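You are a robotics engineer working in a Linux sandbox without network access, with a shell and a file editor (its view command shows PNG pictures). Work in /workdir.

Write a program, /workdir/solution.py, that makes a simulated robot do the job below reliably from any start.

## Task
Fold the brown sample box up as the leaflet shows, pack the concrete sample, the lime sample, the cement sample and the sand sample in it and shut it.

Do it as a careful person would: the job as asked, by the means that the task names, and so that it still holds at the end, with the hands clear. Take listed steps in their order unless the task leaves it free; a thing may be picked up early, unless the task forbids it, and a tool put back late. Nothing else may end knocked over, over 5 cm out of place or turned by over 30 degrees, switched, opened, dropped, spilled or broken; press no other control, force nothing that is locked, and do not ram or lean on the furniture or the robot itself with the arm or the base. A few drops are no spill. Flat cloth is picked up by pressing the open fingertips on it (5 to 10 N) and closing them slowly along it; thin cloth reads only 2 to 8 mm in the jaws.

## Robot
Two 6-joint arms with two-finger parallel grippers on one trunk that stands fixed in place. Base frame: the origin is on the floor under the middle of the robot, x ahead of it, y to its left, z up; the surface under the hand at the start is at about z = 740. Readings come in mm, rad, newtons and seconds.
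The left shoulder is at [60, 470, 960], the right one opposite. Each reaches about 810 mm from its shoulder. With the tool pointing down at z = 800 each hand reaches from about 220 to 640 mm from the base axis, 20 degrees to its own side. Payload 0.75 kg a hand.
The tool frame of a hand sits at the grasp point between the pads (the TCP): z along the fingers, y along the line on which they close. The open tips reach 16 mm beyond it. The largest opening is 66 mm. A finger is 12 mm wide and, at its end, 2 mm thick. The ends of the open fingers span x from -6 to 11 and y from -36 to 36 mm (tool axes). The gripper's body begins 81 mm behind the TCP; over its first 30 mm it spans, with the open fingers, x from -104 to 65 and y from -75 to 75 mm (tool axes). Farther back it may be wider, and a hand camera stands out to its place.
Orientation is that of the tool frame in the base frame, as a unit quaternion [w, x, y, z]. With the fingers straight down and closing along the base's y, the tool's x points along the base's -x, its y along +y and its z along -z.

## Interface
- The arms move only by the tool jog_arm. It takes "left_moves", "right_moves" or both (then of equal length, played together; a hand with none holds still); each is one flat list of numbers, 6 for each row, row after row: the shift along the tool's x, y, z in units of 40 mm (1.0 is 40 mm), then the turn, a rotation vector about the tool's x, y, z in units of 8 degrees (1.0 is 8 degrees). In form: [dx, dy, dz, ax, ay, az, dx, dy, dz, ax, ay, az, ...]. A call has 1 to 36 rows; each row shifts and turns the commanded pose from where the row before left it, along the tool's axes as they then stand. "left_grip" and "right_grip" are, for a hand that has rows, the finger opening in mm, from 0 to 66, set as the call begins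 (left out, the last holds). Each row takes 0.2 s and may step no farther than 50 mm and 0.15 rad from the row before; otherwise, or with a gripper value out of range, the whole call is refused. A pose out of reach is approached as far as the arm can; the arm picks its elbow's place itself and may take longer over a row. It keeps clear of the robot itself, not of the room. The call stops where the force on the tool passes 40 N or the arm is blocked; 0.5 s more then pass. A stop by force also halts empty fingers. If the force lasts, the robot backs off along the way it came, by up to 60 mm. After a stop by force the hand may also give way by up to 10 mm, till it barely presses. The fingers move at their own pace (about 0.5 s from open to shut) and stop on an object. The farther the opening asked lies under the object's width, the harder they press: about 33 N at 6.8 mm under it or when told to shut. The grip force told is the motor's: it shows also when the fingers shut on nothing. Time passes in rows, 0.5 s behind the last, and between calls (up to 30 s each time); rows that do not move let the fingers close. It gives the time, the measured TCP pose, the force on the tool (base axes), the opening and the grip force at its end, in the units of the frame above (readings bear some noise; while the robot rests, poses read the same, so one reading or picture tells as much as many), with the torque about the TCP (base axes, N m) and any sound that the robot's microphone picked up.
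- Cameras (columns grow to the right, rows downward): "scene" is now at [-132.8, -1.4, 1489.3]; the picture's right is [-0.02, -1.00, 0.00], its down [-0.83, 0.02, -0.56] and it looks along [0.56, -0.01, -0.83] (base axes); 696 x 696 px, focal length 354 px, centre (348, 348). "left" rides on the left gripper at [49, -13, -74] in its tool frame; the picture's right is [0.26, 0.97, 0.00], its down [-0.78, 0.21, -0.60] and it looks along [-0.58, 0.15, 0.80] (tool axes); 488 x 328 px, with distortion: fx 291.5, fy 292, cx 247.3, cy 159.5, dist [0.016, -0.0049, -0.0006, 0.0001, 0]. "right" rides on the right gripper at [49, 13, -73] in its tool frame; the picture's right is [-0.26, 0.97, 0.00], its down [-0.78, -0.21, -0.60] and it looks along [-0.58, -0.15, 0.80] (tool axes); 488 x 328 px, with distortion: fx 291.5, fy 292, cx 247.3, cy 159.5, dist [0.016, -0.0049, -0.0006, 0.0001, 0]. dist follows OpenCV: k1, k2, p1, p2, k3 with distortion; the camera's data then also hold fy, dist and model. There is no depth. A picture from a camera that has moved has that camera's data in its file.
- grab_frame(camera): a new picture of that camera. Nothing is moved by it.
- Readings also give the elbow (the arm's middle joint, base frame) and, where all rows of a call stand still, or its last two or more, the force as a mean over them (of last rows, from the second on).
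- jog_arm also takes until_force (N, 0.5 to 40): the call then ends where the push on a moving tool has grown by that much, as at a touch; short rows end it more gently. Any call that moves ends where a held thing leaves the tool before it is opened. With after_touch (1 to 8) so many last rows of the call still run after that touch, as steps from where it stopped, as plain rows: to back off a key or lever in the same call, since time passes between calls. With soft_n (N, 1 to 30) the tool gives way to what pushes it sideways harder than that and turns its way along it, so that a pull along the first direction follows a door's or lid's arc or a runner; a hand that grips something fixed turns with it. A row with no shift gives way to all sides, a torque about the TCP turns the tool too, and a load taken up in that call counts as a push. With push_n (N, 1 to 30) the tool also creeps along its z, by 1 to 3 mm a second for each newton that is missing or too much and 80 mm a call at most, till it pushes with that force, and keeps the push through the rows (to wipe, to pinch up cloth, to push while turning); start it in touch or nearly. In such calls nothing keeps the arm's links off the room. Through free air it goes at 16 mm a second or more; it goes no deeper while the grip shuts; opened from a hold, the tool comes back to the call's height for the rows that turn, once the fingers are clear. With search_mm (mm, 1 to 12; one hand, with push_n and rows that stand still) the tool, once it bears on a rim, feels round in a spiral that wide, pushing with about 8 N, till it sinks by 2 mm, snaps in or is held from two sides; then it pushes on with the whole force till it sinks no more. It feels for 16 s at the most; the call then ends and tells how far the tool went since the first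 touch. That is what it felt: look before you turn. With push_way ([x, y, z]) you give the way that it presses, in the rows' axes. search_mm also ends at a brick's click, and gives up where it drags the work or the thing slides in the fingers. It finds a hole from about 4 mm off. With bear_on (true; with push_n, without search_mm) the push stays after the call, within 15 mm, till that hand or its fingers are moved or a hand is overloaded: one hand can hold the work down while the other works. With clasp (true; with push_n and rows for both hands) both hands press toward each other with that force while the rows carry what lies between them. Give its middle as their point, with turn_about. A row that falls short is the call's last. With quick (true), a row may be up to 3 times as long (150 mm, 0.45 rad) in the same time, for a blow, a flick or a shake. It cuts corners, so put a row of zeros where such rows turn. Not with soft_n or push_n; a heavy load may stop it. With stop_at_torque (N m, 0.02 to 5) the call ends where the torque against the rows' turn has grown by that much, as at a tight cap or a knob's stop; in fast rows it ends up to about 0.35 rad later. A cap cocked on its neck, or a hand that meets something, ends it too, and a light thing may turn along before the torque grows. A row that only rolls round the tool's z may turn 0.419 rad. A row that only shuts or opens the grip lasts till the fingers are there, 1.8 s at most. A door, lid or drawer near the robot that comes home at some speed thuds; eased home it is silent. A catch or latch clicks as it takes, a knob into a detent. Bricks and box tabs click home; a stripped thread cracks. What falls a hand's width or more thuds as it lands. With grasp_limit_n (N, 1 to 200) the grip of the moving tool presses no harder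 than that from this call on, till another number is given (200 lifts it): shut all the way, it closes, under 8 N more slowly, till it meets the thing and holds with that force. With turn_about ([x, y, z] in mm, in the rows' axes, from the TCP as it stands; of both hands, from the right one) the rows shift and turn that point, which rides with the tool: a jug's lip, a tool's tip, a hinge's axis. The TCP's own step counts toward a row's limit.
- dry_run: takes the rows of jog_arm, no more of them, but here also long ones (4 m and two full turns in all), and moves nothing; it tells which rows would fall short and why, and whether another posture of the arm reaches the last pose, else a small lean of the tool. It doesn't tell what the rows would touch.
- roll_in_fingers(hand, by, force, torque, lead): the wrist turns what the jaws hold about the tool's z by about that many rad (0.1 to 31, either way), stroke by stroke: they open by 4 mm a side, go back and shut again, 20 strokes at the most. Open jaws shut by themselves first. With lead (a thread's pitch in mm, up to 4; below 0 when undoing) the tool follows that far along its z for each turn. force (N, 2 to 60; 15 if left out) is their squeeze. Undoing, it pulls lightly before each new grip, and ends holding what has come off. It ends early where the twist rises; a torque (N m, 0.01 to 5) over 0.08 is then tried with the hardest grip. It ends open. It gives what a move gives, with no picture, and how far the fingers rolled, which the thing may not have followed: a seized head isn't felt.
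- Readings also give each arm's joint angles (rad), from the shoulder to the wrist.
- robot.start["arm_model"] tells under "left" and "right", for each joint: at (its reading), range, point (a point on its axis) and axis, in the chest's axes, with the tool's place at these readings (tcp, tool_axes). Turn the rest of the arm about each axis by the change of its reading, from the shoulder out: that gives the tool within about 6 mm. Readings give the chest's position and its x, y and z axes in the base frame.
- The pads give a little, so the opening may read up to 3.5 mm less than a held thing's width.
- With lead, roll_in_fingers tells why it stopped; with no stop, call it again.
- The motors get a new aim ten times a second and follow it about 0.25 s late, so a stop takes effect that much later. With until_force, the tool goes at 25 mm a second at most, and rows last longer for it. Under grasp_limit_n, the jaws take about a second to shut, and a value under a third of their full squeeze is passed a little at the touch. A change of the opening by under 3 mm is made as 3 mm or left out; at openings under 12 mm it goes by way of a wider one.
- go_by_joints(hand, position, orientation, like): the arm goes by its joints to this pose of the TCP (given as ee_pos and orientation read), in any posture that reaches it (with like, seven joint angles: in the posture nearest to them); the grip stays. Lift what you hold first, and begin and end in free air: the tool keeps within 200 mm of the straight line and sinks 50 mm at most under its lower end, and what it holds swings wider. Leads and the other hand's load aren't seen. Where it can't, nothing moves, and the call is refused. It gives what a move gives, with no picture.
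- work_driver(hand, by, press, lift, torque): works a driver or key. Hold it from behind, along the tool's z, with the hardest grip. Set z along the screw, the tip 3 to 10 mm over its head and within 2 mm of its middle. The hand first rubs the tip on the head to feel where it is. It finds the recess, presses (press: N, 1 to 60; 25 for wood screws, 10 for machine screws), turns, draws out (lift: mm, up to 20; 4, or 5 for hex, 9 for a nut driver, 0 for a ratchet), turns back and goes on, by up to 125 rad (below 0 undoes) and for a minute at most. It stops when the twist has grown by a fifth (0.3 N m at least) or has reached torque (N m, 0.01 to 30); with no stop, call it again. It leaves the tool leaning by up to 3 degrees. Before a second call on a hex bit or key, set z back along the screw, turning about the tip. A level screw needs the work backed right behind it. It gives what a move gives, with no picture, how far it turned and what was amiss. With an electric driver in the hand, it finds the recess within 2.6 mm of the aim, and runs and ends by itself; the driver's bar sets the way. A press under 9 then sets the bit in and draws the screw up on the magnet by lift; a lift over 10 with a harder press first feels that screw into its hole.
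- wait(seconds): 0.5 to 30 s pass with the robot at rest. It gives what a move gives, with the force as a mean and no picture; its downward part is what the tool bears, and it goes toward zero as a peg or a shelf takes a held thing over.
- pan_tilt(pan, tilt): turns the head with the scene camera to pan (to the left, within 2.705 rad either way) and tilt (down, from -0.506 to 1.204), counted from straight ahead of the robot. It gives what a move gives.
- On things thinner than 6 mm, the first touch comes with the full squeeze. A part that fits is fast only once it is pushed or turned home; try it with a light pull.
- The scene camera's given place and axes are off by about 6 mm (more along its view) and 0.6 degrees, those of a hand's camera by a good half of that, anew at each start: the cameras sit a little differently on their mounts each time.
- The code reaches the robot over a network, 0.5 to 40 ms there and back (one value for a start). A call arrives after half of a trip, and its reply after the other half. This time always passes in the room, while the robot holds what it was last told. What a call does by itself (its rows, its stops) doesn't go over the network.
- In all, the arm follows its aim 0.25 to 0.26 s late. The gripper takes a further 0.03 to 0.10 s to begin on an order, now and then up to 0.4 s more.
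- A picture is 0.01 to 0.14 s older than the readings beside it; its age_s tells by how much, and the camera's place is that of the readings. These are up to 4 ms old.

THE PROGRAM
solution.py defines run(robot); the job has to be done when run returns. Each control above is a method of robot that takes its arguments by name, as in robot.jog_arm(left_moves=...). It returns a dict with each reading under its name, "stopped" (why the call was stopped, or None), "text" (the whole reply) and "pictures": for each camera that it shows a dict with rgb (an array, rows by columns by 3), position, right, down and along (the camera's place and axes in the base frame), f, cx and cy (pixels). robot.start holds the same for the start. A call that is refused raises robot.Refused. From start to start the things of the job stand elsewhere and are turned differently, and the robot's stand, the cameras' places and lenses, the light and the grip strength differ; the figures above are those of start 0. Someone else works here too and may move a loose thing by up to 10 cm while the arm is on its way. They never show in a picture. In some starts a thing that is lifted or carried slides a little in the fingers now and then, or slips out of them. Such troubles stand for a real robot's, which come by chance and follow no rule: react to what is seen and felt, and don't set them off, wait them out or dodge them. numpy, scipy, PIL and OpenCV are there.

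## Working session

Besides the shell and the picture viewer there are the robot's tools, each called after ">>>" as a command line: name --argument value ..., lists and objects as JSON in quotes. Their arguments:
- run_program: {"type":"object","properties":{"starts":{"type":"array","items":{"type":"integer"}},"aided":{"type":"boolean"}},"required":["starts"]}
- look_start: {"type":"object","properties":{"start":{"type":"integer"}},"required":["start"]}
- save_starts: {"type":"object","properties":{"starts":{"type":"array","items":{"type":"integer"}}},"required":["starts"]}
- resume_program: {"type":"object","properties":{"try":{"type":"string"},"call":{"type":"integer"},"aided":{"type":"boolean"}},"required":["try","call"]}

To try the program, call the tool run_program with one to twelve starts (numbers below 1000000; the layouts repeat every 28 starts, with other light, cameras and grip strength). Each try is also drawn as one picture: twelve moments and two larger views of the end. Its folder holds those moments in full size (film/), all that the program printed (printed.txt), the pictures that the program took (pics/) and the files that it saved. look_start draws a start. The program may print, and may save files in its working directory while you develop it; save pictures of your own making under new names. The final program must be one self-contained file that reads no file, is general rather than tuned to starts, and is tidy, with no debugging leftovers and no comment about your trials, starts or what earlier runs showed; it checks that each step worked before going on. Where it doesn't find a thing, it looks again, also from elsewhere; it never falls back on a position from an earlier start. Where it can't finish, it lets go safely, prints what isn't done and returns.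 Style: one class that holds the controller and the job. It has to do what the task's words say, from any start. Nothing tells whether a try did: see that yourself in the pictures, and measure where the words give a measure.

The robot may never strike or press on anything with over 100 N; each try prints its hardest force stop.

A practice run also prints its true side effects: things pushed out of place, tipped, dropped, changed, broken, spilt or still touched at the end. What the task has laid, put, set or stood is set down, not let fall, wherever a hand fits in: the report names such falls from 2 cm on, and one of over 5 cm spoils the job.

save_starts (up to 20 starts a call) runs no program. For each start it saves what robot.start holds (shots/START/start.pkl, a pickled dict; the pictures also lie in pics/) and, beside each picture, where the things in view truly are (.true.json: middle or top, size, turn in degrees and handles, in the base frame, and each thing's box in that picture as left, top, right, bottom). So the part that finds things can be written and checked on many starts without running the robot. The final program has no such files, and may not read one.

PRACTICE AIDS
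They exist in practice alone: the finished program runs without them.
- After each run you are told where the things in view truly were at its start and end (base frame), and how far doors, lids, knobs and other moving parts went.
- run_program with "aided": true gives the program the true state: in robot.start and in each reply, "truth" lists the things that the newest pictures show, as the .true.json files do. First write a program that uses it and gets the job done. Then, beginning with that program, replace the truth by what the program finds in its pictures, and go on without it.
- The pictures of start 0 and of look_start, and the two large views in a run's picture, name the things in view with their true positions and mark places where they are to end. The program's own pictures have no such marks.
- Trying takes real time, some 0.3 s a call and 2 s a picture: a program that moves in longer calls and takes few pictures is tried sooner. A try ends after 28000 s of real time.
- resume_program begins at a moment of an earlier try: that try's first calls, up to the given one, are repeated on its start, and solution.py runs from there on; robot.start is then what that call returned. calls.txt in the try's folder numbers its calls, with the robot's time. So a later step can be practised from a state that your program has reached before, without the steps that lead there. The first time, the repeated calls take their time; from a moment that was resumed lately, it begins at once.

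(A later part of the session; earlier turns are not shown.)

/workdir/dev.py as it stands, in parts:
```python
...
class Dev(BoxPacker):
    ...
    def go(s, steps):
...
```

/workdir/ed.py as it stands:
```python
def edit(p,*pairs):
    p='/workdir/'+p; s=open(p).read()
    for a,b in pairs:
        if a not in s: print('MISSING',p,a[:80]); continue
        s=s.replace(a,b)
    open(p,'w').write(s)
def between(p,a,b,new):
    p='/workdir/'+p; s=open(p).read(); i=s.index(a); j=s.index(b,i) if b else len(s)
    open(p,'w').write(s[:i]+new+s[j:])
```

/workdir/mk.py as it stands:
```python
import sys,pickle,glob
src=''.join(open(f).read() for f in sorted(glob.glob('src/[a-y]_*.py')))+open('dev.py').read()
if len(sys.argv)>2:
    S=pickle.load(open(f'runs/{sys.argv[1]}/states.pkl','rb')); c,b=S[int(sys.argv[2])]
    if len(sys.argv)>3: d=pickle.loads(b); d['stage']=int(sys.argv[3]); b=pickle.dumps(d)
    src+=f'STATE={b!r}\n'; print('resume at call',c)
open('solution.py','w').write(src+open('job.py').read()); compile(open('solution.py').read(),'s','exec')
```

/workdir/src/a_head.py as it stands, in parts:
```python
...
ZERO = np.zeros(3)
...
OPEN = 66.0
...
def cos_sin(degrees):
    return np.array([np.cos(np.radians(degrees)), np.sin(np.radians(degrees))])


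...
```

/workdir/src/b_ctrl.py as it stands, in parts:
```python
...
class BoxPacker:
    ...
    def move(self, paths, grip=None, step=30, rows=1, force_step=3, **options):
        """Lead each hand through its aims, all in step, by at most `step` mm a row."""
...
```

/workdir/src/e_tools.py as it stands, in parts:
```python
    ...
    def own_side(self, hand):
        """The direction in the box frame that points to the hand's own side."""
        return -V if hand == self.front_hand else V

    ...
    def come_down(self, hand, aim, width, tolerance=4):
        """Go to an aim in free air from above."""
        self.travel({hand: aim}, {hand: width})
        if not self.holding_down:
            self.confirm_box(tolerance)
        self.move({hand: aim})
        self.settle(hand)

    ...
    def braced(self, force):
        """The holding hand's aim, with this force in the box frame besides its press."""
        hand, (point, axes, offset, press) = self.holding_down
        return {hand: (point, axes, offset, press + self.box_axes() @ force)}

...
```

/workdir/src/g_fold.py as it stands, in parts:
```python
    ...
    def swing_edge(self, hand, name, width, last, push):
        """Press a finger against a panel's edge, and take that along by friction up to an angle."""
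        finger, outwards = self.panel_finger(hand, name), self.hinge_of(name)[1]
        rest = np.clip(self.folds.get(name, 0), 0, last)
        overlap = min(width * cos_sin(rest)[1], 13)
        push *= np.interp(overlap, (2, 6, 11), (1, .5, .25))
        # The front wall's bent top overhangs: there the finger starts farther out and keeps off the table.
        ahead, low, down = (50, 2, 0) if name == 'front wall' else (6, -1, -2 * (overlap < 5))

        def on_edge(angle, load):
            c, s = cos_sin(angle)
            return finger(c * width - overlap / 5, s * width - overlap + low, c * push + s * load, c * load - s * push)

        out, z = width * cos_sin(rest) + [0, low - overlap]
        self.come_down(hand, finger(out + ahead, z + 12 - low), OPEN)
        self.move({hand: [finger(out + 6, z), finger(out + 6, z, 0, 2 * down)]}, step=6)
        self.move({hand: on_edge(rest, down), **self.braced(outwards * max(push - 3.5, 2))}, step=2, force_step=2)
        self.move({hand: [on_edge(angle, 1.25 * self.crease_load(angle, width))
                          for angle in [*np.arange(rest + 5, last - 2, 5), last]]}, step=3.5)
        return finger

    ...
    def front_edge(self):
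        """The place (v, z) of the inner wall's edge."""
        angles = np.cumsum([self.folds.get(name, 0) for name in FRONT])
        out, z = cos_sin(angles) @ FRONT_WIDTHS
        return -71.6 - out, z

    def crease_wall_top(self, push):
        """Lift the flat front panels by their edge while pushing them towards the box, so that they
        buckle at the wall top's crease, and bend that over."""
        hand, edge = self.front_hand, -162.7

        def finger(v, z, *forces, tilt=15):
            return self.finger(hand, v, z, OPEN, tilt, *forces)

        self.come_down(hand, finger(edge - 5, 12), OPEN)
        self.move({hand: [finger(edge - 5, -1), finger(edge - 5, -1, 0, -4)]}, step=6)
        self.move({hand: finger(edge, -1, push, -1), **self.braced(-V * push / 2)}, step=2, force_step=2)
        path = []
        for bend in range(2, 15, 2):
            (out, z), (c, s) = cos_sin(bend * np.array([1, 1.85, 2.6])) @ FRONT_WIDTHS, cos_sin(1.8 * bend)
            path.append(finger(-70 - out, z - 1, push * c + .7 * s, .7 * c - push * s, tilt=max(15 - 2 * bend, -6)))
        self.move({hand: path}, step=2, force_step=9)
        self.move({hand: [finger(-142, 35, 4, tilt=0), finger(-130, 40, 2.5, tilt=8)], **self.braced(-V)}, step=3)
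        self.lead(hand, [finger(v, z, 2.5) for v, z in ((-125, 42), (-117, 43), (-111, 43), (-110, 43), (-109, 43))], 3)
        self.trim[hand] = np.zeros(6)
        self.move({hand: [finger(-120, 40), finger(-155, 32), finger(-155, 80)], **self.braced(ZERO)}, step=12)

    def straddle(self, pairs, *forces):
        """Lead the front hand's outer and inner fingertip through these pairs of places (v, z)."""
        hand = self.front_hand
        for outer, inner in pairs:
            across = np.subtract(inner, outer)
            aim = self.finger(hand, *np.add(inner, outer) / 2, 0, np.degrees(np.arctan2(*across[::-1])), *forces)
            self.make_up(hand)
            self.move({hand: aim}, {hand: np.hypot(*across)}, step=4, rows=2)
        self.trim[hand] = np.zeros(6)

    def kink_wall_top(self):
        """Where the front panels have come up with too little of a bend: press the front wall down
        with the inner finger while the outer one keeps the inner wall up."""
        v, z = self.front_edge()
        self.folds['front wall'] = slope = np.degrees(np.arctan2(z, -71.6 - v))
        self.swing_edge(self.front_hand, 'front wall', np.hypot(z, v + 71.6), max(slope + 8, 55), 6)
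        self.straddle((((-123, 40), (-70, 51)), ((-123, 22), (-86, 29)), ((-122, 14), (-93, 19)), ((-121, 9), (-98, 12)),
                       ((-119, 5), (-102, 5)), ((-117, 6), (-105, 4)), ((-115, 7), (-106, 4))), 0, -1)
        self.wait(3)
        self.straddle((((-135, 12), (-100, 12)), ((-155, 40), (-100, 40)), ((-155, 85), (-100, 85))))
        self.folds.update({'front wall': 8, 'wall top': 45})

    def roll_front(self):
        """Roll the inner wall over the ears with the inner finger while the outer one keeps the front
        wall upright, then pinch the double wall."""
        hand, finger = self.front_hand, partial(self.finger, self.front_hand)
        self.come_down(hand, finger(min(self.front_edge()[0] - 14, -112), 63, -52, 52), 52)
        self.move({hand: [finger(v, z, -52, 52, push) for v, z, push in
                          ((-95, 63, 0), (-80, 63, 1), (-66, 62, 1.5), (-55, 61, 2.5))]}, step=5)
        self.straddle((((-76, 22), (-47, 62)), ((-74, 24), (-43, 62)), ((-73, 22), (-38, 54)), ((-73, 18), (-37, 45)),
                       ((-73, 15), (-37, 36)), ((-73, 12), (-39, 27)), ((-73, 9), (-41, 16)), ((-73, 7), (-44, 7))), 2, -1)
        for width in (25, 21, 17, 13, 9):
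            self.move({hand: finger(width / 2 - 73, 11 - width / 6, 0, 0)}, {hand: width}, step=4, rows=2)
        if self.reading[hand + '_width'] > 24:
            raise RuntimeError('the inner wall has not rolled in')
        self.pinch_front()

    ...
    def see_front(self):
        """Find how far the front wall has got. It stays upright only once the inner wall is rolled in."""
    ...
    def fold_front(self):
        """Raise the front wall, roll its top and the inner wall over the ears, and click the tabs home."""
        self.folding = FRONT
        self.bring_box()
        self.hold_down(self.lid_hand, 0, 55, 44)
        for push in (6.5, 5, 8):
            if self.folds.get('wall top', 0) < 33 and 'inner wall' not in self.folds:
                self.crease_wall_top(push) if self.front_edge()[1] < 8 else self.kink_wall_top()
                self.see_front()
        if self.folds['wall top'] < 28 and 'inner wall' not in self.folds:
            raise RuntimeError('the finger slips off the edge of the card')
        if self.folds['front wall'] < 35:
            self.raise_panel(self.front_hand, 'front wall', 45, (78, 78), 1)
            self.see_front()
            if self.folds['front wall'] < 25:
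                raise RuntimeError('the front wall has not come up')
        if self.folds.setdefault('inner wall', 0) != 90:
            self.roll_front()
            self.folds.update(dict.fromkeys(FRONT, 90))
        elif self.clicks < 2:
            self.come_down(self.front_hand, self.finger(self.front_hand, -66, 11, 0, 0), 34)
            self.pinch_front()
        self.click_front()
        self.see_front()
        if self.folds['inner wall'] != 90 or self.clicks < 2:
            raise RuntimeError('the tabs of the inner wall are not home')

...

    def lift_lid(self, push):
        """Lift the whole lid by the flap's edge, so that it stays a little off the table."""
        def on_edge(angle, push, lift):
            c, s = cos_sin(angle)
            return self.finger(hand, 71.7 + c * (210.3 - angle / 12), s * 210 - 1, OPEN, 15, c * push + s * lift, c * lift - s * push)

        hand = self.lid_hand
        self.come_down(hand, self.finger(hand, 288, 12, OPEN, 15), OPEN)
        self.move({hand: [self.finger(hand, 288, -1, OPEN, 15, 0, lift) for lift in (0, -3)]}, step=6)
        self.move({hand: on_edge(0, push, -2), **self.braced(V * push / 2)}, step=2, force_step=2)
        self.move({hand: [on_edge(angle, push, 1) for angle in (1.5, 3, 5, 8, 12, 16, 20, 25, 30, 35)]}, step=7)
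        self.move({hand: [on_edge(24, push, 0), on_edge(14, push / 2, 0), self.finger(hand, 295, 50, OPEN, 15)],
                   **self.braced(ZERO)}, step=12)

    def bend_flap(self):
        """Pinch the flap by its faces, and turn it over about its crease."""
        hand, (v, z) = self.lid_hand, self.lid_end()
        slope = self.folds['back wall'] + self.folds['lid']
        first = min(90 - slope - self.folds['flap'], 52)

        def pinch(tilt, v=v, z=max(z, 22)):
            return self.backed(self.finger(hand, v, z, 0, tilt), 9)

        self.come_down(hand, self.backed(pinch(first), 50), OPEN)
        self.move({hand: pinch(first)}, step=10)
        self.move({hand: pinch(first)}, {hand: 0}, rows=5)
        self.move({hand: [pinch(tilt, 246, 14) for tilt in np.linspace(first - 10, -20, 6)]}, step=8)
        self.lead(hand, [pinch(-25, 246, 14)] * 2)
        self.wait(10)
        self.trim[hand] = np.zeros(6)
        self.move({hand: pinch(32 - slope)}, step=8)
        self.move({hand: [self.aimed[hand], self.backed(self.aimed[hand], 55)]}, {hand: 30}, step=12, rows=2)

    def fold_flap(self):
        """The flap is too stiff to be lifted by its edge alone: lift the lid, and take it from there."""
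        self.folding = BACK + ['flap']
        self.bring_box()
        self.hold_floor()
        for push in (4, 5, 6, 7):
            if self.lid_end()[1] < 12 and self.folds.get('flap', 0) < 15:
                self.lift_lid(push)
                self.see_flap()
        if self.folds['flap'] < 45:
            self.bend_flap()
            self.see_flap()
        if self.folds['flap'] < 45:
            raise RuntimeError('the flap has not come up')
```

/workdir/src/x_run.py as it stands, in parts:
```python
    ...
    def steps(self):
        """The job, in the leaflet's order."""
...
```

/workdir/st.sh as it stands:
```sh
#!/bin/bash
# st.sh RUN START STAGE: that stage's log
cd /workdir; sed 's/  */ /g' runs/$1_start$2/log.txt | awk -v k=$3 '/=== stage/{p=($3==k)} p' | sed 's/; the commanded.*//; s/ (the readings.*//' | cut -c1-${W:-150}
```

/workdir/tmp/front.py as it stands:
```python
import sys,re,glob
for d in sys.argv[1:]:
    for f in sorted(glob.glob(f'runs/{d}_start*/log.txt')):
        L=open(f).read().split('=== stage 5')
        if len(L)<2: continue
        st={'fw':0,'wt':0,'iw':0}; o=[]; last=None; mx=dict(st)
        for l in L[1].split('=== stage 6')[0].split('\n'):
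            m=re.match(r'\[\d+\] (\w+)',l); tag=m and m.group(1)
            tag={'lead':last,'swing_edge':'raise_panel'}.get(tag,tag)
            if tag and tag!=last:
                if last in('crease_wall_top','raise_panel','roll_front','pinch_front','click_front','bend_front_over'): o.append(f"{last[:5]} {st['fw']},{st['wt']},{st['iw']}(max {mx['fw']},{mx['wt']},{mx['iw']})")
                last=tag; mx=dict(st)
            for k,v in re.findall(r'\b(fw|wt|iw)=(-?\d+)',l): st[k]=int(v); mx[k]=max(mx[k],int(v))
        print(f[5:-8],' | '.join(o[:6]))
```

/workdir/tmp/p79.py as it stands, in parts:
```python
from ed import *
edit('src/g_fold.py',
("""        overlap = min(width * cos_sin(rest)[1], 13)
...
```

```bash
cd /workdir && python3 tmp/front.py 080 | cut -c1-200; for n in 32 41; do echo "-- $n"; W=140 ./st.sh 080 $n 5 | grep -v "^track.*\[.scene.\] " | head -$((n==32?28:42)); done
```

```text
080_start28 creas 10,25,2(max 26,53,14) | raise 31,40,6(max 31,40,6) | raise 39,54,2(max 76,58,2) | roll_ 70,77,5(max 70,77,5) | roll_ 72,63,19(max 72,63,19) | roll_ 90,70,108(max 91,98,108)
080_start29 creas 4,36,1(max 17,75,15) | raise 40,36,2(max 79,61,4) | roll_ 86,46,3(max 86,46,3) | roll_ 90,76,105(max 90,96,105) | pinch 90,80,99(max 90,80,105)
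080_start30 creas 0,49,1(max 0,100,15) | raise 41,52,2(max 78,77,2) | roll_ 77,70,3(max 77,70,3)
080_start31 creas 0,49,1(max 4,92,15) | raise 43,49,2(max 83,79,3) | roll_ 83,61,3(max 83,61,3) | roll_ 90,70,108(max 91,97,108) | pinch 90,80,99(max 90,80,108)
080_start32 creas 0,7,48(max 6,25,93) | raise 42,11,49(max 81,16,62) | roll_ 77,15,65(max 77,15,65) | roll_ 89,18,126(max 89,26,126) | roll_ 68,12,80(max 68,12,80) | roll_ 90,18,126(max 90,26,126)
080_start33 creas 0,8,-1(max 6,20,14) | raise 34,27,12(max 34,27,12) | raise 39,51,2(max 80,55,2) | roll_ 75,69,4(max 75,69,4) | roll_ 90,70,110(max 91,98,110) | pinch 90,81,99(max 90,81,110)
080_start35 creas 0,48,1(max 0,94,15) | raise 40,48,1(max 77,76,2) | roll_ 77,67,3(max 77,67,3) | roll_ 90,76,103(max 90,97,108) | pinch 90,81,99(max 90,81,105)
080_start36 creas 1,46,1(max 14,91,15) | raise 41,46,2(max 80,70,3) | roll_ 79,62,3(max 79,62,3) | roll_ 89,70,106(max 91,98,106) | pinch 89,80,99(max 89,80,109)
080_start38 creas 1,48,1(max 1,96,15) | raise 44,48,2(max 85,78,2) | roll_ 82,62,2(max 82,62,2) | roll_ 88,86,77(max 90,98,77) | pinch 90,81,98(max 90,86,110)
080_start39 creas 1,44,4(max 3,90,15) | raise 43,44,4(max 86,74,5) | roll_ 84,58,5(max 84,58,5) | roll_ 90,70,110(max 90,97,110) | pinch 90,80,99(max 90,80,110)
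080_start41 creas 8,34,3(max 24,71,14) | raise 41,34,3(max 80,50,4) | roll_ 91,43,4(max 91,43,4) | roll_ 90,60,118(max 90,60,118) | pinch 52,35,71(max 90,61,119) | click 52,35,71(max 53,38,87)
080_start42 creas 5,36,1(max 17,74,15) | raise 40,36,1(max 80,61,3) | roll_ 88,47,3(max 88,47,3) | roll_ 90,70,109(max 90,90,109) | pinch 90,80,100(max 90,80,109)
-- 32
=== stage 5 after call 296
[638] lift_off l(3,-50,27)e(1,0,-1)w0 box(409,65,180.0,t0) 
[652] bear_down r(-3,54,4)e(-3,-1,1)w0F(-1,0,28) box(410,66,180.0,t0) 
[660] crease_wall_top l(1,-169,2)e(1,-1,3)F(0,0,15) 
[661] crease_wall_top l(1,-162,2)e(1,1,3)F(6,-18,10) r(-2,56,4)e(-4,0,1)w0F(0,5,27) 
[666] crease_wall_top l(1,-155,32)e(1,-3,-5)F(-2,-14,-2) iw=14 wt=15 fw=6 
[668] crease_wall_top l(0,-125,46)e(0,5,6)F(-2,-1,6) r(-2,56,4)e(-4,0,1)w0F(0,-2,25) iw=60 fw=-0 wt=25 
[669] lead l(1,-120,45)e(1,5,3)F(-4,1,8) iw=70 wt=22 
[670] lead l(1,-111,44)e(1,6,1)F(4,-5,10) iw=89 wt=16 
[671] lead l(1,-111,44)e(1,0,1)F(4,-4,10) 
[672] lead l(0,-110,44)e(0,0,1)F(5,-4,10) iw=92 
[673] lead l(0,-109,43)e(0,0,0)F(2,-3,11) iw=93 
[675] crease_wall_top l(1,-156,77)e(1,-1,-3) r(-2,56,4)e(-4,0,1)w0F(1,-1,26) iw=48 wt=7 
track ['left', 'scene'] 0.99 [ 408.6 66.7 -179.7] front wall=-1 wall top=49 
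track ['left', 'scene'] 0.97 [ 408.5 66.1 -179.8] front wall=4 wall top=40 
track ['left', 'scene'] 0.98 [ 408.5 66.4 -179.7] front wall=0 wall top=47 
settle box(410,65,180.0,t0) 
[688] swing_edge l(-3,-128,1)e(-3,-5,-1) fw=1 wt=11 iw=55 
[690] swing_edge l(-4,-122,1)e(-4,-5,-1)F(8,-23,9) r(-2,55,4)e(-4,0,1)w0F(1,7,27) iw=62 wt=16 
[694] swing_edge l(7,-89,31)e(7,15,-3)F(-1,-4,-3) iw=49 wt=11 fw=66 
[696] raise_panel l(-1,-155,16)e(-1,1,-4) r(-3,55,4)e(-4,1,1)w0F(-1,-3,23) fw=30 
track ['left', 'scene'] 0.76 [ 409.8 65.3 -180. ] 
track ['left', 'scene'] 0.99 [ 409.7 65.7 -179.9] front wall=32 
[711] swing_edge l(-1,-118,12)e(-1,-2,-1) box(410,64,180.0,t0) 
[712] swing_edge l(-1,-108,13)e(-1,-1,0)F(5,-7,2) r(-1,55,4)e(-3,1,1)w0F(0,1,23) fw=35 
[715] swing_edge l(2,-87,27)e(2,1,-3)F(3,-6,-3) fw=66 
[716] lead l(2,-78,29)e(2,2,-3)F(-6,2,-4) fw=81 FE-=88 FE+=88 
[717] lead l(1,-78,30)e(1,2,-2)F(-6,3,-7) 
-- 41
=== stage 5 after call 264
[593] lift_off l(0,-51,23)e(0,1,-5)w0 box(415,67,-180.0,t0) 
[608] bear_down r(-1,57,2)e(-1,2,0)w0F(1,-3,26) 
[616] crease_wall_top l(2,-170,-1)e(2,-2,0)F(1,-1,12) 
[617] crease_wall_top l(4,-163,-1)e(4,0,0)F(9,-20,12) r(-1,57,3)e(-2,2,0)w0F(1,6,28) 
[622] crease_wall_top l(23,-117,34)e(23,34,-3)F(1,-2,-3) wt=5 iw=-1 
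[624] crease_wall_top l(9,-117,40)e(9,13,0)F(-8,7,-4) r(-1,57,3)e(-2,2,0)w0F(-1,-2,25) 
[625] lead l(2,-123,42)e(2,2,0)F(-6,5,-4) 
[626] lead l(0,-118,44)e(0,-1,1)F(6,-4,0) 
[627] lead l(0,-110,43)e(0,1,0)F(6,-3,1) 
[628] lead l(0,-110,43)e(0,0,0)F(6,-4,1) 
[629] lead l(0,-108,44)e(0,1,1)F(2,-2,2) 
[631] crease_wall_top l(2,-155,78)e(2,0,-2) r(-1,57,3)e(-2,2,0)w0F(2,0,27) 
track ['left', 'scene'] 0.99 [ 422.1 64.5 -180.2] front wall=1 wall top=2 
track ['left', 'scene'] 0.99 [ 422.2 64.7 -180.2] front wall=-1 wall top=7 
track ['left', 'scene'] 0.99 [ 422.1 64.5 -180.2] front wall=3 wall top=-1 
[644] crease_wall_top l(0,-168,-1)e(0,0,0)F(2,0,9) 
[645] crease_wall_top l(1,-162,-1)e(1,1,0)F(1,-13,2) r(0,57,3)e(-2,2,0)w0F(7,9,29) 
[650] crease_wall_top l(1,-146,36)e(1,5,0)F(0,-9,1) box(415,66,-180.0,t0) iw=14 wt=35 fw=4 
[652] crease_wall_top l(5,-123,37)e(5,7,-3)F(-6,2,-3) r(0,58,3)e(-1,3,0)w0F(1,1,27) iw=12 wt=53 fw=13 
[653] lead l(3,-123,40)e(3,2,-2)F(-6,2,-5) iw=10 wt=50 fw=16 
[654] lead l(0,-119,45)e(0,-2,2)F(9,-9,0) wt=48 fw=22 
[655] lead l(-2,-112,46)e(-2,-1,3)F(7,-9,3) wt=58 fw=24 
[656] lead l(-3,-110,43)e(-3,0,0)F(6,-9,4) wt=68 fw=19 
[656] lead l(-3,-109,43)e(-3,0,0)F(1,-6,3) wt=71 
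[659] crease_wall_top l(2,-153,78)e(2,2,-2) r(-1,58,3)e(-2,3,0)w0F(1,-1,26) iw=3 wt=34 fw=8 
track ['left', 'scene'] 1.00 [ 422.7 63.5 -180.3] front wall=6 wall top=37 
track ['left', 'scene'] 1.00 [ 422.7 62.9 -180.3] front wall=11 wall top=27 
track ['left', 'scene'] 1.00 [ 422.7 63.2 -180.3] front wall=7 wall top=34 
travel box(416,66,-180.0,t0) 
[672] swing_edge l(-5,-127,3)e(-5,-5,1) fw=11 wt=45 iw=4 
[674] swing_edge l(0,-113,2)e(0,2,0)F(7,-12,2) r(0,56,2)e(-2,3,0)w0F(2,4,30) fw=17 wt=50 
[678] swing_edge l(2,-91,27)e(2,8,-4)F(-2,-4,-6) iw=3 wt=34 fw=62 
[680] raise_panel l(-1,-157,18)e(-1,0,-2) r(-1,56,4)e(-3,2,1)w0F(-1,-4,26) fw=28 
track ['left', 'scene'] 0.76 [ 422.4 62.3 -180.4] 
track ['left', 'scene'] 0.99 [ 422.2 63.3 -180.2] front wall=29 
[695] swing_edge l(-2,-120,11)e(-2,-3,0) 
[696] swing_edge l(1,-106,10)e(1,2,-1)F(6,-6,1) r(-1,57,3)e(-2,3,0)w0F(4,5,26) fw=33 wt=36 
[700] swing_edge l(1,-83,30)e(1,5,0)F(5,-8,-1) box(416,66,-180.0,t1) wt=34 bw=1 fw=72 FE-=86 FE+=85 
[701] lead l(1,-79,29)e(1,1,-3)F(-10,2,-4) box(416,66,-180.0,t0) fw=80 FE-=87 FE+=87 S-=80 
[702] lead l(1,-79,29)e(1,1,-3)F(-8,2,-6) 
[705] raise_panel l(2,-112,87)e(2,-1,-3) r(-1,57,3)e(-2,3,0)w0F(-1,-2,27) box(415,66,-180.0,t0) fw=41 FE-=84 FE+=84 
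```

```bash
cd /workdir && W=130 ./st.sh 080 41 5 | grep -v "^track.*\[.scene.\] " | sed -n '46,62p;73,84p'; for n in 30 28; do echo "-- $n"; W=130 ./st.sh 080 $n 5 | grep -E "roll_front|straddle|let_go|TROUB|travel" | tail -n +$((n==28?21:1)) | head -12; done
```

```text
track ['left', 'scene'] 0.98 [ 422.8 63.2 -180.2] front wall=44 wall top=30 
[720] roll_front l(-2,-52,63)e(-2,3,2)w52F(5,-5,4) wt=43 fw=91 iw=4 FE-=98 FE+=98 
[721] straddle l(1,-63,43)e(1,-1,1)w49F(4,-3,4) wt=47 iw=5 
[722] straddle l(0,-59,42)e(0,-1,-1)w49F(2,-4,-2) wt=49 iw=9 fw=92 FE-=101 FE+=101 
[723] straddle l(-2,-59,42)e(-2,-4,4)w49F(4,-7,4) iw=16 S+=80 
[724] straddle l(-4,-54,35)e(-4,1,4)w45F(6,-9,11) wt=43 iw=47 FE-=99 FE+=99 
[727] straddle l(-3,-55,21)e(-3,0,-5)w42F(-1,-4,4) box(417,65,180.0,t0) wt=58 iw=64 fw=87 bw=0 FE-=90 FE+=90 S-=85 S+=85 
[730] straddle l(2,-57,20)e(2,-1,0)w37F(3,-5,2) iw=70 wt=61 FE+=89 FE-=89 
[732] straddle l(1,-57,15)e(1,0,2)w32F(7,-7,6) iw=76 fw=89 wt=66 FE-=92 FE+=92 S+=87 S-=87 
[736] straddle l(4,-57,3)e(4,1,-4)w29F(5,-8,2) box(417,63,-180.0,t0) iw=90 fw=87 wt=60 FE+=89 FE-=89 
[738] roll_front l(4,-59,5)e(4,1,-2)w25 box(417,63,180.0,t0) iw=98 wt=59 
[740] roll_front l(3,-62,5)e(3,1,-3)w19 iw=106 fw=89 
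[742] roll_front l(4,-64,4)e(4,1,-5)w16 iw=110 wt=60 S+=88 S-=88 
[743] roll_front l(4,-64,4)e(4,2,-5)w13 fw=90 iw=114 
[744] roll_front l(3,-67,5)e(3,2,-4)w10 iw=118 
[746] pinch_front l(4,-64,9)e(4,4,-2)w15 iw=113 wt=59 
[748] pinch_front l(4,-66,10)e(4,2,-1)w8 iw=118 wt=61 
[766] pinch_front l(4,-66,9)e(4,2,-2)w9 
[767] pinch_front l(5,-67,8)e(5,1,-3)w24 iw=111 wt=57 
[769] pinch_front l(0,-71,76)e(0,-3,-4)w24 iw=71 wt=35 fw=52 FE-=84 FE+=84 S+=83 S-=82 
[771] lift_off r(0,62,22)e(1,4,-6)w0 box(415,62,-180.0,t0) 
come_down iw=77 wt=38 FE+=85 FE-=86 
settle box(416,63,-180.0,t0) FE-=85 
settle box(416,62,-180.0,t0) iw=74 wt=36 FE+=84 
[785] click_front l(-1,-64,51)e(-1,1,4)w40 box(417,62,180.0,t0) iw=78 fw=53 FE+=85 FE-=86 S-=83 
[786] click_front l(-2,-65,48)e(-2,0,2)w40F(1,1,12) iw=84 wt=38 fw=51 S+=88 S-=88 
[787] click_front l(-1,-64,47)e(-1,1,1)w40F(-3,4,14) iw=86 FE+=86 S+=89 S-=89 
[788] click_front l(-1,-64,45)e(-1,1,-1)w40F(0,2,21) iw=87 fw=52 FE-=87 S+=90 S-=90 
[789] click_front l(-1,-64,45)e(-1,1,-1)w40F(-1,3,25) FE+=87 
-- 30
[792] roll_front r(0,-52,64)e(0,3,3)w52F(-4,-4,4) box(414,-73,1.0,t0) wt=70 iw=3 fw=77 FE+=87 FE-=88 
[793] straddle r(1,-63,42)e(1,-2,0)w49F(-2,-4,4) wt=73 iw=4 fw=78 FE+=91 FE-=93 
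[794] straddle r(0,-60,41)e(0,-2,-2)w49F(-1,-4,-1) wt=74 fw=82 FE+=97 FE-=98 S-=81 
[795] straddle r(0,-55,38)e(0,0,0)w47F(-2,-4,-1) fw=91 FE+=108 FE-=109 S-=84 S+=84 
[796] straddle r(2,-55,38)e(2,0,6)w45F(-3,-6,6) iw=10 FE+=109 S-=85 
[797] straddle r(4,-54,32)e(4,1,6)w43F(-8,-11,17) wt=83 iw=16 FE-=108 S+=90 S-=90 
[798] straddle r(4,-55,30)e(4,1,11)w38F(-10,-13,25) wt=84 iw=22 FE+=106 FE-=106 S+=92 S-=92 
[800] straddle r(2,-62,26)e(0,0,0)w33 box(415,-73,1.0,t1) iw=49 fw=89 wt=97 FE+=90 FE-=90 S+=90 S-=90 stopped in row 2 (right hand
TROUBLE straddle < roll_front < fold_front RuntimeError('stopped in row 2 (right hand): the force on the tool passed its limit at 
[802] let_go l(-2,55,7)e(-2,0,-3)w0 box(415,-72,2.0,t1) 
[804] let_go l(-2,83,126)e(-2,1,-4)w0 
[805] let_go r(-3,-59,12)e(-2,-2,-4)w43 box(413,-80,1.0,t0) iw=39 fw=87 wt=91 bw=0 
-- 28
[834] let_go l(0,83,124)e(0,1,-6)w0 wt=76 fw=90 FE+=105 FE-=105 
[835] let_go r(5,-56,36)e(-1,0,-1)w44 box(413,-62,1.0,t0) wt=78 iw=27 fw=83 FE+=89 FE-=89 S+=87 S-=87 
[838] let_go r(2,-70,128)e(-4,1,-2)w44 box(412,-46,1.0,t0) iw=19 wt=54 fw=51 FE+=84 FE-=83 S-=83 
[888] roll_front r(-1,-50,63)e(-1,5,2)w52F(-4,-4,4) wt=63 fw=72 FE+=87 FE-=86 S-=82 S+=84 
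[889] straddle r(0,-63,41)e(0,-2,-1)w49F(-5,-3,5) wt=66 iw=21 
[890] straddle r(0,-61,39)e(0,-2,-4)w49F(0,-3,-4) wt=67 fw=76 
[892] straddle r(0,-56,38)e(0,-1,0)w47F(-2,-4,-4) wt=66 iw=23 fw=84 FE+=89 FE-=97 
[892] straddle r(1,-54,35)e(1,1,3)w45F(-3,-5,0) iw=24 fw=90 FE+=97 FE-=104 S-=84 
[895] straddle r(3,-55,28)e(3,0,2)w41F(-5,-7,0) box(401,-72,2.0,t0) wt=82 iw=28 fw=88 FE+=90 FE-=91 S+=88 S-=88 
[896] straddle r(4,-54,27)e(4,2,7)w38F(-4,-6,4) box(401,-71,2.0,t0) wt=87 fw=91 FE+=92 
[897] straddle r(4,-56,18)e(4,1,5)w32F(-5,-8,8) iw=40 wt=98 S+=90 S-=90 
[898] straddle r(2,-58,7)e(2,1,0)w30F(-2,-6,5) iw=53 FE+=90 
```

```bash
cd /workdir && cp src/g_fold.py tmp/g_fold_80.py && cat > tmp/p83.py <<'E'
from ed import *
between('src/g_fold.py','    def crease_wall_top(','    def straddle(','''    def lift_end(self, hand, length, tilt, top, push):
        """Lift all the flat panels on a hand's end of the box by their edge, up to the angle `top`,
        so that they stay a little off the table."""
        def finger(out, z, *forces):
            return self.finger(hand, outwards[1] * (71.7 + out), z, OPEN, tilt, *forces)

        def on_edge(angle, push, lift):
            c, s = cos_sin(angle)
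            return finger(c * (length - angle / 12), s * length - 1, c * push + s * lift, c * lift - s * push)

        outwards = self.own_side(hand)
        self.come_down(hand, finger(length + 6, 12), OPEN)
        self.move({hand: [finger(length + 6, -1, 0, lift) for lift in (0, -3)]}, step=6)
        self.move({hand: on_edge(0, push, -2), **self.braced(outwards * push / 2)}, step=2, force_step=2)
        self.move({hand: [on_edge(angle, push, 1) for angle in top * np.linspace(.15, 1, 10) ** 1.7]}, step=7)
        self.move({hand: [on_edge(.7 * top, push, 0), on_edge(.4 * top, push / 2, 0), finger(length + 13, 50)],
                   **self.braced(ZERO)}, step=12)

''')
between('src/g_fold.py','    def lift_lid(','    def bend_flap(','')
edit('src/g_fold.py',
("self.lift_lid(push)","self.lift_end(self.lid_hand, 210.3, 15, 35, push)"),
("if name == 'front wall' else (6, -1,","if name == 'front wall' and width < 50 else (6, -1,"),
("def kink_wall_top(self):\n        \"\"\"Where the front panels have come up with too little of a bend: press the front wall down\n        with the inner finger while the outer one keeps the inner wall up.\"\"\"",
 "def crease_wall_top(self):\n        \"\"\"Press the front wall down with the inner finger while the outer one keeps the wall's top up.\n        Of the two creases that lie close together there, this breaks the right one.\"\"\""),
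("""        for push in (6.5, 5, 8):
            if self.folds.get('wall top', 0) < 33 and 'inner wall' not in self.folds:
                self.crease_wall_top(push) if self.front_edge()[1] < 8 else self.kink_wall_top()
                self.see_front()
        if self.folds['wall top'] < 28 and 'inner wall' not in self.folds:
            raise RuntimeError('the finger slips off the edge of the card')
""","""        for push in (5, 6, 7, 8):
            if self.front_edge()[1] < 8 and 'inner wall' not in self.folds:
                self.lift_end(self.front_hand, 91.1, 30, 48, push)
                self.see_front()
        if self.front_edge()[1] >= 8 and self.folds['wall top'] < 42 and 'inner wall' not in self.folds:
            self.crease_wall_top()
            self.see_front()
        if self.folds['wall top'] < 38 and 'inner wall' not in self.folds:
            raise RuntimeError('the top of the front wall is not creased')
"""),
("""((-76, 22), (-47, 62)), ((-74, 24), (-43, 62)), ((-73, 22), (-38, 54)), ((-73, 18), (-37, 45)),
                       ((-73, 15), (-37, 36)), ((-73, 12), (-39, 27)), ((-73, 9), (-41, 16)),""",
"""((-78, 22), (-48, 62)), ((-77, 23), (-45, 61)), ((-76, 22), (-41, 54)), ((-76, 18), (-39, 45)),
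                       ((-76, 15), (-38, 36)), ((-75, 12), (-39, 27)), ((-74, 9), (-41, 16)),"""),
)
E
PYTHONPATH=. python3 tmp/p83.py; cat > job.py <<'E'
def run(robot):
    s=Dev(robot); s.split=('lift_end',); s.tries=1
    s.go([f for _,f in s.steps()][:6])
E
python3 mk.py 080_start32 5
```

```text
resume at call 296
```

>>> resume_program --try "080_start32" --call 296 --aided true

```text
start 32: the program ran to its end; ended at 881 s after 181 calls; force stops 0; side effects: none; picture: runs/081_start32/film.png
truly, at the start (base frame, mm): brown sample box middle [364.0, 51.0, 741.0], turned -173.0 degrees; concrete sample middle [325.0, -304.0, 754.0], turned 103.0 degrees; brown sample box inside top [365.0, 49.0, 743.0], turned -173.0 degrees; lime sample middle [300.0, 296.0, 756.0], turned -30.0 degrees; cement sample middle [280.0, -420.0, 756.0], turned 143.0 degrees; sand sample middle [547.0, 325.0, 756.0], turned -169.0 degrees; brown sample box wall top middle [349.0, 168.0, 741.0], turned to -0.0 degrees (shut 90.0, open 0.0); brown sample box front wall middle [352.0, 143.0, 741.0], turned to -0.0 degrees (shut 90.0, open 0.0); brown sample box inner wall middle [346.0, 192.0, 741.0], turned to 0.0 degrees (shut 90.0, open 0.0); brown sample box right front ear middle [240.0, 131.0, 741.0], turned to -0.0 degrees (shut 90.0, open 0.0); brown sample box right lid wing middle [286.0, -145.0, 741.0], turned to 0.0 degrees (shut 90.0, open 0.0); brown sample box lid middle [388.0, -129.0, 741.0], turned to 0.0 degrees (shut 90.0, open 0.0); brown sample box right side middle [252.0, 36.0, 741.0], turned to 0.0 degrees (shut 90.0, open 0.0); brown sample box left front ear middle [464.0, 160.0, 741.0], turned to -0.0 degrees (shut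 90.0, open 0.0); brown sample box back wall middle [377.0, -42.0, 741.0], turned to -0.0 degrees (shut 90.0, open 0.0); brown sample box right back ear middle [264.0, -56.0, 741.0], turned to 0.0 degrees (shut 90.0, open 0.0)
truly, at the end (base frame, mm): brown sample box middle [409.0, 66.0, 742.0], turned 180.0 degrees; concrete sample middle [325.0, -304.0, 754.0], turned 103.0 degrees; brown sample box inside top [409.0, 64.0, 743.0], turned 180.0 degrees; lime sample middle [296.0, 349.0, 756.0], turned -28.0 degrees; cement sample middle [280.0, -420.0, 756.0], turned 143.0 degrees; sand sample middle [547.0, 325.0, 756.0], turned -169.0 degrees; brown sample box wall top middle [409.0, 134.0, 784.0], turned to 92.4 degrees (shut 90.0, open 0.0); brown sample box front wall middle [409.0, 138.0, 763.0], turned to 89.3 degrees (shut 90.0, open 0.0); brown sample box inner wall middle [409.0, 131.0, 763.0], turned to 86.6 degrees (shut 90.0, open 0.0); brown sample box right side middle [317.0, 66.0, 763.0], turned to 89.4 degrees (shut 90.0, open 0.0); brown sample box left side middle [501.0, 66.0, 763.0], turned to 89.4 degrees (shut 90.0, open 0.0); brown sample box right back ear middle [341.0, -2.0, 763.0], turned to 90.3 degrees (shut 90.0, open 0.0); brown sample box left back ear middle [476.0, -3.0, 763.0], turned to 89.5 degrees (shut 90.0, open 0.0); brown sample box back wall middle [409.0, -27.0, 742.0], turned to -0.2 degrees (shut 90.0, open 0.0); leaflet middle [701.0, 13.0, 873.0], turned -80.0 degrees; brown sample box lid middle [408.0, -115.0, 741.0], turned to 0.2 degrees (shut 90.0, open 0.0)
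truly, parts that move: brown sample box wall top turns from 90 (shut) to 0 (open) degrees: -0 at the start, -0.2 to 99.9 on the way, 92.4 at the end; brown sample box front wall turns from 90 (shut) to 0 (open) degrees: -0 at the start, -0.1 to 91.2 on the way, 89.3 at the end; brown sample box inner wall turns from 90 (shut) to 0 (open) degrees: 0 at the start, -1.5 to 99.6 on the way, 86.6 at the end; brown sample box right front ear turns from 90 (shut) to 0 (open) degrees: -0 at the start, -14.6 to 151.3 on the way, 89.5 at the end; brown sample box right lid wing turns from 90 (shut) to 0 (open) degrees: 0 at the start, 0 to 0.2 on the way, 0.2 at the end; brown sample box lid turns from 90 (shut) to 0 (open) degrees: 0 at the start, -0.3 to 0.2 on the way, 0.2 at the end; brown sample box right side turns from 90 (shut) to 0 (open) degrees: 0 at the start, 0 to 141.3 on the way, 89.4 at the end; brown sample box left front ear turns from 90 (shut) to 0 (open) degrees: -0 at the start, -12 to 150.1 on the way, 89.5 at the end
```

```bash
cd /workdir && W=120 ./st.sh 081 32 5 | grep -v -E "^track.*\[.scene.\] |pinch_f|click_f" | sed 's/ [lr]([-0-9,]*)e([-0-9,]*)w0F([-0-9,]*)//'
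```

```text
=== stage 5 after call 296
[638] lift_off l(3,-51,26)e(0,-1,-2)w0 box(408,66,180.0,t0) 
[652] bear_down box(409,67,180.0,t0) 
[659] lift_end l(2,-170,2)e(2,-2,3) 
[660] lift_end l(2,-170,2)e(2,-2,3)F(6,-5,15) 
[661] lift_end l(0,-163,2)e(0,0,3)F(6,-12,10) 
[661] lift_end l(0,-162,3)e(0,0,1)F(-1,-11,-5) 
[662] lift_end l(-1,-162,7)e(-1,0,1)F(-1,-11,-5) box(409,66,180.0,t0) fw=2 
[663] lift_end l(-1,-162,10)e(-1,-1,-1)F(-1,-10,-5) iw=2 wt=2 fw=3 
[664] lift_end l(1,-160,15)e(1,0,-2)F(1,-11,-5) iw=4 wt=4 fw=4 
[664] lift_end l(11,-139,27)e(11,19,3)F(-1,2,-4) wt=0 iw=0 fw=-0 
[665] lift_end l(11,-137,34)e(11,18,2)F(1,0,-5) 
[666] lift_end l(12,-134,42)e(12,17,2)F(1,0,-5) 
[667] lift_end l(11,-129,49)e(11,17,0)F(1,-1,-4) 
[668] lift_end l(12,-124,58)e(12,15,-1)F(0,-1,-5) 
[669] lift_end l(11,-117,66)e(11,12,-1)F(0,0,-5) 
[670] lift_end l(12,-133,49)e(12,12,0)F(-2,1,3) 
[671] lift_end l(7,-147,30)e(7,9,1)F(-1,0,3) 
[672] lift_end l(3,-177,49)e(3,-1,-1) 
track ['left', 'scene'] 1.05 [ 408. 68.2 -179.8] front wall=1 wall top=-1 
track ['left', 'scene'] 1.02 [ 408.1 68.3 -179.8] front wall=-1 wall top=4 
track ['left', 'scene'] 1.03 [ 408. 68.3 -179.7] front wall=3 wall top=-4 
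[684] lift_end l(0,-169,2)e(0,0,3) 
[685] lift_end l(1,-169,2)e(1,0,3)F(9,-7,18) 
[686] lift_end l(-4,-161,3)e(-4,1,4)F(7,-17,16) 
[687] lift_end l(-4,-161,3)e(-4,2,1)F(0,-14,0) 
[688] lift_end l(-4,-161,3)e(-4,1,-3)F(-1,-11,-6) 
[688] lift_end l(-4,-161,8)e(-4,0,-3)F(0,-12,-5) wt=2 fw=2 
[689] lift_end l(-4,-160,15)e(-4,0,-3)F(0,-13,-4) iw=4 wt=4 fw=4 
[690] lift_end l(-4,-159,22)e(-4,-1,-2)F(0,-12,-3) iw=7 wt=8 fw=5 
[691] lift_end l(12,-130,33)e(12,25,0)F(1,0,-6) wt=-0 fw=0 iw=0 
[692] lift_end l(11,-128,40)e(11,23,0)F(0,0,-5) 
[693] lift_end l(12,-125,49)e(12,20,-1)F(1,1,-5) 
[694] lift_end l(11,-119,57)e(11,19,-1)F(-1,0,-5) 
[695] lift_end l(10,-113,64)e(10,17,-3)F(1,0,-5) 
[696] lift_end l(9,-126,48)e(9,19,-2)F(-2,2,3) 
[696] lift_end l(2,-146,30)e(2,11,1)F(0,1,2) 
[698] lift_end l(-1,-175,48)e(-1,1,-2) 
track ['left', 'scene'] 1.04 [ 408.4 67.8 -179.8] front wall=1 wall top=-1 
track ['left', 'scene'] 1.00 [ 408.5 67.8 -179.9] front wall=-2 wall top=4 
track ['left', 'scene'] 1.04 [ 408.4 67.8 -179.8] front wall=3 wall top=-4 
[710] lift_end l(-2,-168,3)e(-2,1,4) 
[710] lift_end l(-3,-168,2)e(-3,1,3)F(8,-5,12) 
[712] lift_end l(-3,-161,3)e(-3,1,4)F(7,-17,10) 
[712] lift_end l(-3,-162,4)e(-3,1,2)F(-2,-13,-5) box(409,65,180.0,t0) 
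[713] lift_end l(-3,-161,6)e(-3,1,0)F(-1,-13,-5) fw=2 
[714] lift_end l(-3,-161,11)e(-3,0,0)F(-1,-14,-5) box(410,65,180.0,t0) iw=3 wt=3 
[714] lift_end l(-3,-159,18)e(-3,1,1)F(-1,-14,-3) iw=7 wt=8 fw=3 
[715] lift_end l(-3,-157,25)e(-3,1,1)F(2,-15,-2) iw=11 wt=12 
[716] lift_end l(-3,-152,34)e(-3,3,2)F(2,-12,0) iw=15 wt=20 fw=5 
[717] lift_end l(-3,-140,45)e(-3,11,5)F(-2,-7,-1) wt=40 
[718] lift_end l(14,-119,51)e(14,26,1)F(0,0,-5) fw=0 wt=14 iw=-2 
[719] lift_end l(12,-116,59)e(12,23,0)F(1,0,-5) 
[720] lift_end l(12,-111,65)e(12,19,-2)F(0,-1,-5) 
[721] lift_end l(11,-122,51)e(11,24,2)F(-1,1,2) 
[722] lift_end l(4,-143,30)e(4,13,2)F(-1,0,2) 
[723] lift_end l(-3,-174,49)e(-3,2,-1) 
track ['left', 'scene'] 0.99 [ 408.4 66.9 -179.8] front wall=4 wall top=7 
track ['left', 'scene'] 1.00 [ 408.3 67.2 -179.7] front wall=2 wall top=14 
track ['left', 'scene'] 0.99 [ 408.3 66.8 -179.8] front wall=6 wall top=3 
[735] swing_edge l(2,-165,2)e(2,2,1) 
[737] swing_edge l(1,-159,2)e(1,0,1)F(6,-9,5) iw=-0 
[743] swing_edge l(2,-121,56)e(2,0,-4)F(1,-4,-4) iw=10 wt=38 fw=28 
[744] straddle l(0,-99,47)e(0,-3,1)w54F(-1,0,3) iw=7 wt=32 fw=27 
[746] straddle l(-1,-106,26)e(-1,-1,0)w38F(-2,0,3) wt=30 fw=26 
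[747] straddle l(-1,-109,17)e(-1,-2,1)w30F(2,-4,3) wt=29 
[748] straddle l(-2,-109,12)e(-2,0,2)w23F(6,-8,6) wt=37 iw=9 fw=22 
[749] straddle l(-2,-109,9)e(-2,2,4)w18F(6,-9,11) wt=59 iw=11 fw=12 
[750] straddle l(-1,-109,6)e(-1,2,1)w16F(5,-6,10) box(410,66,180.0,t0) iw=4 wt=92 fw=4 
[751] straddle l(-2,-111,6)e(-2,-1,1)w11F(4,-7,10) iw=5 wt=100 fw=-0 
wait3 
[756] straddle l(3,-118,9)e(3,0,-3)w35 iw=2 wt=55 fw=6 
[758] straddle l(1,-128,39)e(1,0,-1)w55 
[761] straddle l(-2,-128,86)e(-2,-1,1)w55 
track ['left', 'scene'] 0.98 [ 408.9 67. -179.7] front wall=7 wall top=54 
track ['left', 'scene'] 0.98 [ 408.9 67.2 -179.7] front wall=9 wall top=52 
track ['left', 'scene'] 0.97 [ 408.9 66.8 -179.7] front wall=15 wall top=45 
[775] swing_edge l(0,-124,2)e(0,-2,0) 
[776] swing_edge l(3,-113,1)e(3,2,-1)F(6,-12,4) fw=12 wt=60 
[780] swing_edge l(3,-98,27)e(3,2,-4)F(1,-6,-3) wt=56 fw=54 
[783] raise_panel l(2,-156,17)e(2,0,-3) fw=24 
track ['left', 'scene'] 0.76 [ 410.1 65.7 -180. ] 
track ['left', 'scene'] 1.03 [ 410. 67.1 -179.9] front wall=25 
[797] swing_edge l(-2,-119,10)e(-2,0,2) 
[799] swing_edge l(-1,-108,10)e(-1,2,2)F(1,-4,3) fw=27 
[802] swing_edge l(-1,-84,30)e(-1,4,0)F(3,-8,-2) fw=71 FE-=85 FE+=86 
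[803] lead l(-1,-79,30)e(-1,1,-2)F(-10,2,-5) fw=78 FE-=87 FE+=88 
[804] lead l(2,-80,31)e(2,0,-1)F(-6,0,-5) 
[808] raise_panel l(1,-112,88)e(1,-1,-2) fw=40 FE-=84 FE+=85 
track ['left', 'scene'] 0.98 [ 409.4 66.8 -179.8] front wall=40 wall top=55 
track ['left', 'scene'] 0.98 [ 409.3 66.8 -179.7] front wall=40 wall top=55 
track ['left', 'scene'] 0.70 [ 409.1 66.9 -179.6] front wall=42 wall top=-0 
[821] roll_front l(-1,-51,66)e(-1,4,5)w52F(6,-5,5) wt=76 iw=3 fw=70 S+=83 S-=81 
[822] straddle l(0,-66,42)e(0,-3,0)w50F(4,-6,6) wt=78 iw=4 fw=72 FE-=87 FE+=86 
[823] straddle l(-1,-63,40)e(-1,-2,-2)w50F(1,-2,-1) wt=81 fw=76 FE-=92 FE+=90 S-=82 
[824] straddle l(0,-59,38)e(0,-1,0)w47F(1,-4,-1) iw=6 fw=82 FE-=101 FE+=98 S+=85 S-=84 
[825] straddle l(0,-55,35)e(0,2,3)w47F(2,-4,2) wt=82 fw=89 FE-=110 FE+=107 S+=87 S-=87 
[827] straddle l(-3,-55,29)e(-3,2,3)w44F(5,-7,11) box(411,65,180.0,t0) wt=89 iw=12 fw=91 FE-=106 FE+=104 S+=91 S-=92 
[828] straddle l(-3,-56,28)e(-3,1,8)w38F(7,-10,18) wt=82 iw=29 FE-=104 FE+=103 
[831] straddle l(2,-57,5)e(2,0,-7)w33F(3,-5,6) box(411,66,180.0,t0) iw=48 fw=90 wt=98 FE-=90 FE+=90 S-=90 
[832] straddle l(3,-61,3)e(3,-2,-4)w28F(5,-7,5) box(411,65,180.0,t0) iw=56 
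[835] roll_front l(3,-63,4)e(3,-2,-3)w23 iw=69 fw=88 wt=91 S+=90 
[836] roll_front l(3,-62,4)e(3,0,-3)w22 iw=72 wt=89 
[838] roll_front l(2,-64,4)e(2,0,-4)w18 iw=88 wt=79 
[840] roll_front l(3,-69,5)e(3,-2,-4)w13 box(411,64,179.0,t0) fw=89 iw=99 wt=80 S-=89 
[842] roll_front l(3,-68,5)e(3,1,-4)w8 box(410,63,179.0,t0) wt=82 heard: click, click
[854] lift_off r(4,57,23)e(2,2,-5)w0 box(410,64,180.0,t0) 
track ['left', 'scene'] 0.98 [ 407.4 67. -179.6] front wall=87 wall top=90 inner wall=90 
track ['left', 'scene'] 0.98 [ 407.3 66.7 -179.6] front wall=86 wall top=52 inner wall=60 
track ['left', 'scene'] 0.99 [ 407.4 66.8 -179.6] front wall=86 wall top=53 inner wall=32 
track ['left', 'scene'] 0.98 [ 407.3 68. -179.5] 
```

```bash
cd /workdir && for n in 30 28 41 31; do echo "-- $n"; awk '/=== stage/{printf "| st%s ", $3} /stage 6/{exit} {t=""; if (match($0,/^\[[0-9]+\]/)) T=substr($0,2,RLENGTH-2); if (match($0,/S\+=[0-9]+/)) printf "%s:%s ", T, substr($0,RSTART+3,RLENGTH-3)}' runs/080_start$n/log.txt; echo; done;  W=130 ./st.sh 080 28 5 | grep -E "roll_front|straddle|TROUB" | sed -n '11,19p'
```

```text
-- 30
| st0 | st1 | st2 409:14 434:62 435:75 436:94 437:120 438:126 438:135 439:137 439:143 503:86 | st3 548:84 554:81 559:78 | st4 637:80 640:82 644:81 | st5 795:84 797:90 798:92 800:90 808:86 
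-- 28
| st0 | st1 | st2 370:49 372:20 395:65 396:78 397:98 398:112 398:124 400:132 401:135 402:138 402:143 467:86 | st3 517:82 518:81 523:76 | st4 602:81 604:83 607:81 609:83 613:82 | st5 826:83 827:86 828:90 830:92 835:87 863:86 888:84 895:88 897:90 | st6 
-- 41
| st0 | st1 145:70 147:33 170:71 171:77 172:98 173:112 174:122 174:129 175:135 176:138 240:82 | st2 | st3 450:80 452:86 456:81 458:80 | st4 537:82 540:79 541:87 541:88 546:82 547:79 | st5 723:80 727:85 732:87 742:88 769:83 786:88 787:89 788:90 791:83 830:82 834:83 836:85 838:86 851:87 868:88 
-- 31
| st0 | st1 200:38 202:15 225:56 227:25 250:68 251:77 252:97 253:112 254:124 255:131 256:136 256:139 256:140 320:84 | st2 | st3 498:85 501:84 504:81 510:80 | st4 588:83 594:82 595:87 595:88 600:83 | st5 745:82 748:84 749:85 751:89 767:88 | st6 
[823] roll_front r(-1,-51,64)e(-1,4,3)w52F(-3,-4,3) wt=77 iw=5 fw=70 FE+=85 FE-=85 
[824] straddle r(-1,-64,41)e(-1,-2,-1)w50F(-5,-7,6) wt=78 iw=6 fw=72 FE+=88 FE-=89 
[825] straddle r(0,-61,40)e(0,-2,-3)w50F(-1,-4,-3) fw=76 FE+=93 FE-=94 
[826] straddle r(0,-56,38)e(0,0,0)w48F(-1,-4,-2) fw=85 FE+=104 FE-=106 S-=83 S+=83 
[827] straddle r(1,-53,36)e(1,2,4)w47F(-2,-5,3) iw=6 fw=91 FE+=112 FE-=114 S-=86 S+=86 
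[828] straddle r(2,-53,32)e(2,2,7)w42F(-10,-13,17) box(411,-66,1.0,t0) wt=81 iw=14 FE-=112 S+=90 S-=90 
[830] straddle r(4,-53,32)e(4,3,13)w39F(-13,-15,28) wt=85 iw=17 FE+=110 FE-=110 S+=92 S-=92 
[830] straddle r(7,-60,46)e(0,0,0)w34 box(412,-65,1.0,t0) wt=71 iw=42 FE+=107 FE-=107 stopped in row 2 (right hand): the force on 
TROUBLE straddle < roll_front < fold_front RuntimeError('stopped in row 2 (right hand): the force on the tool passed its limit at 
```

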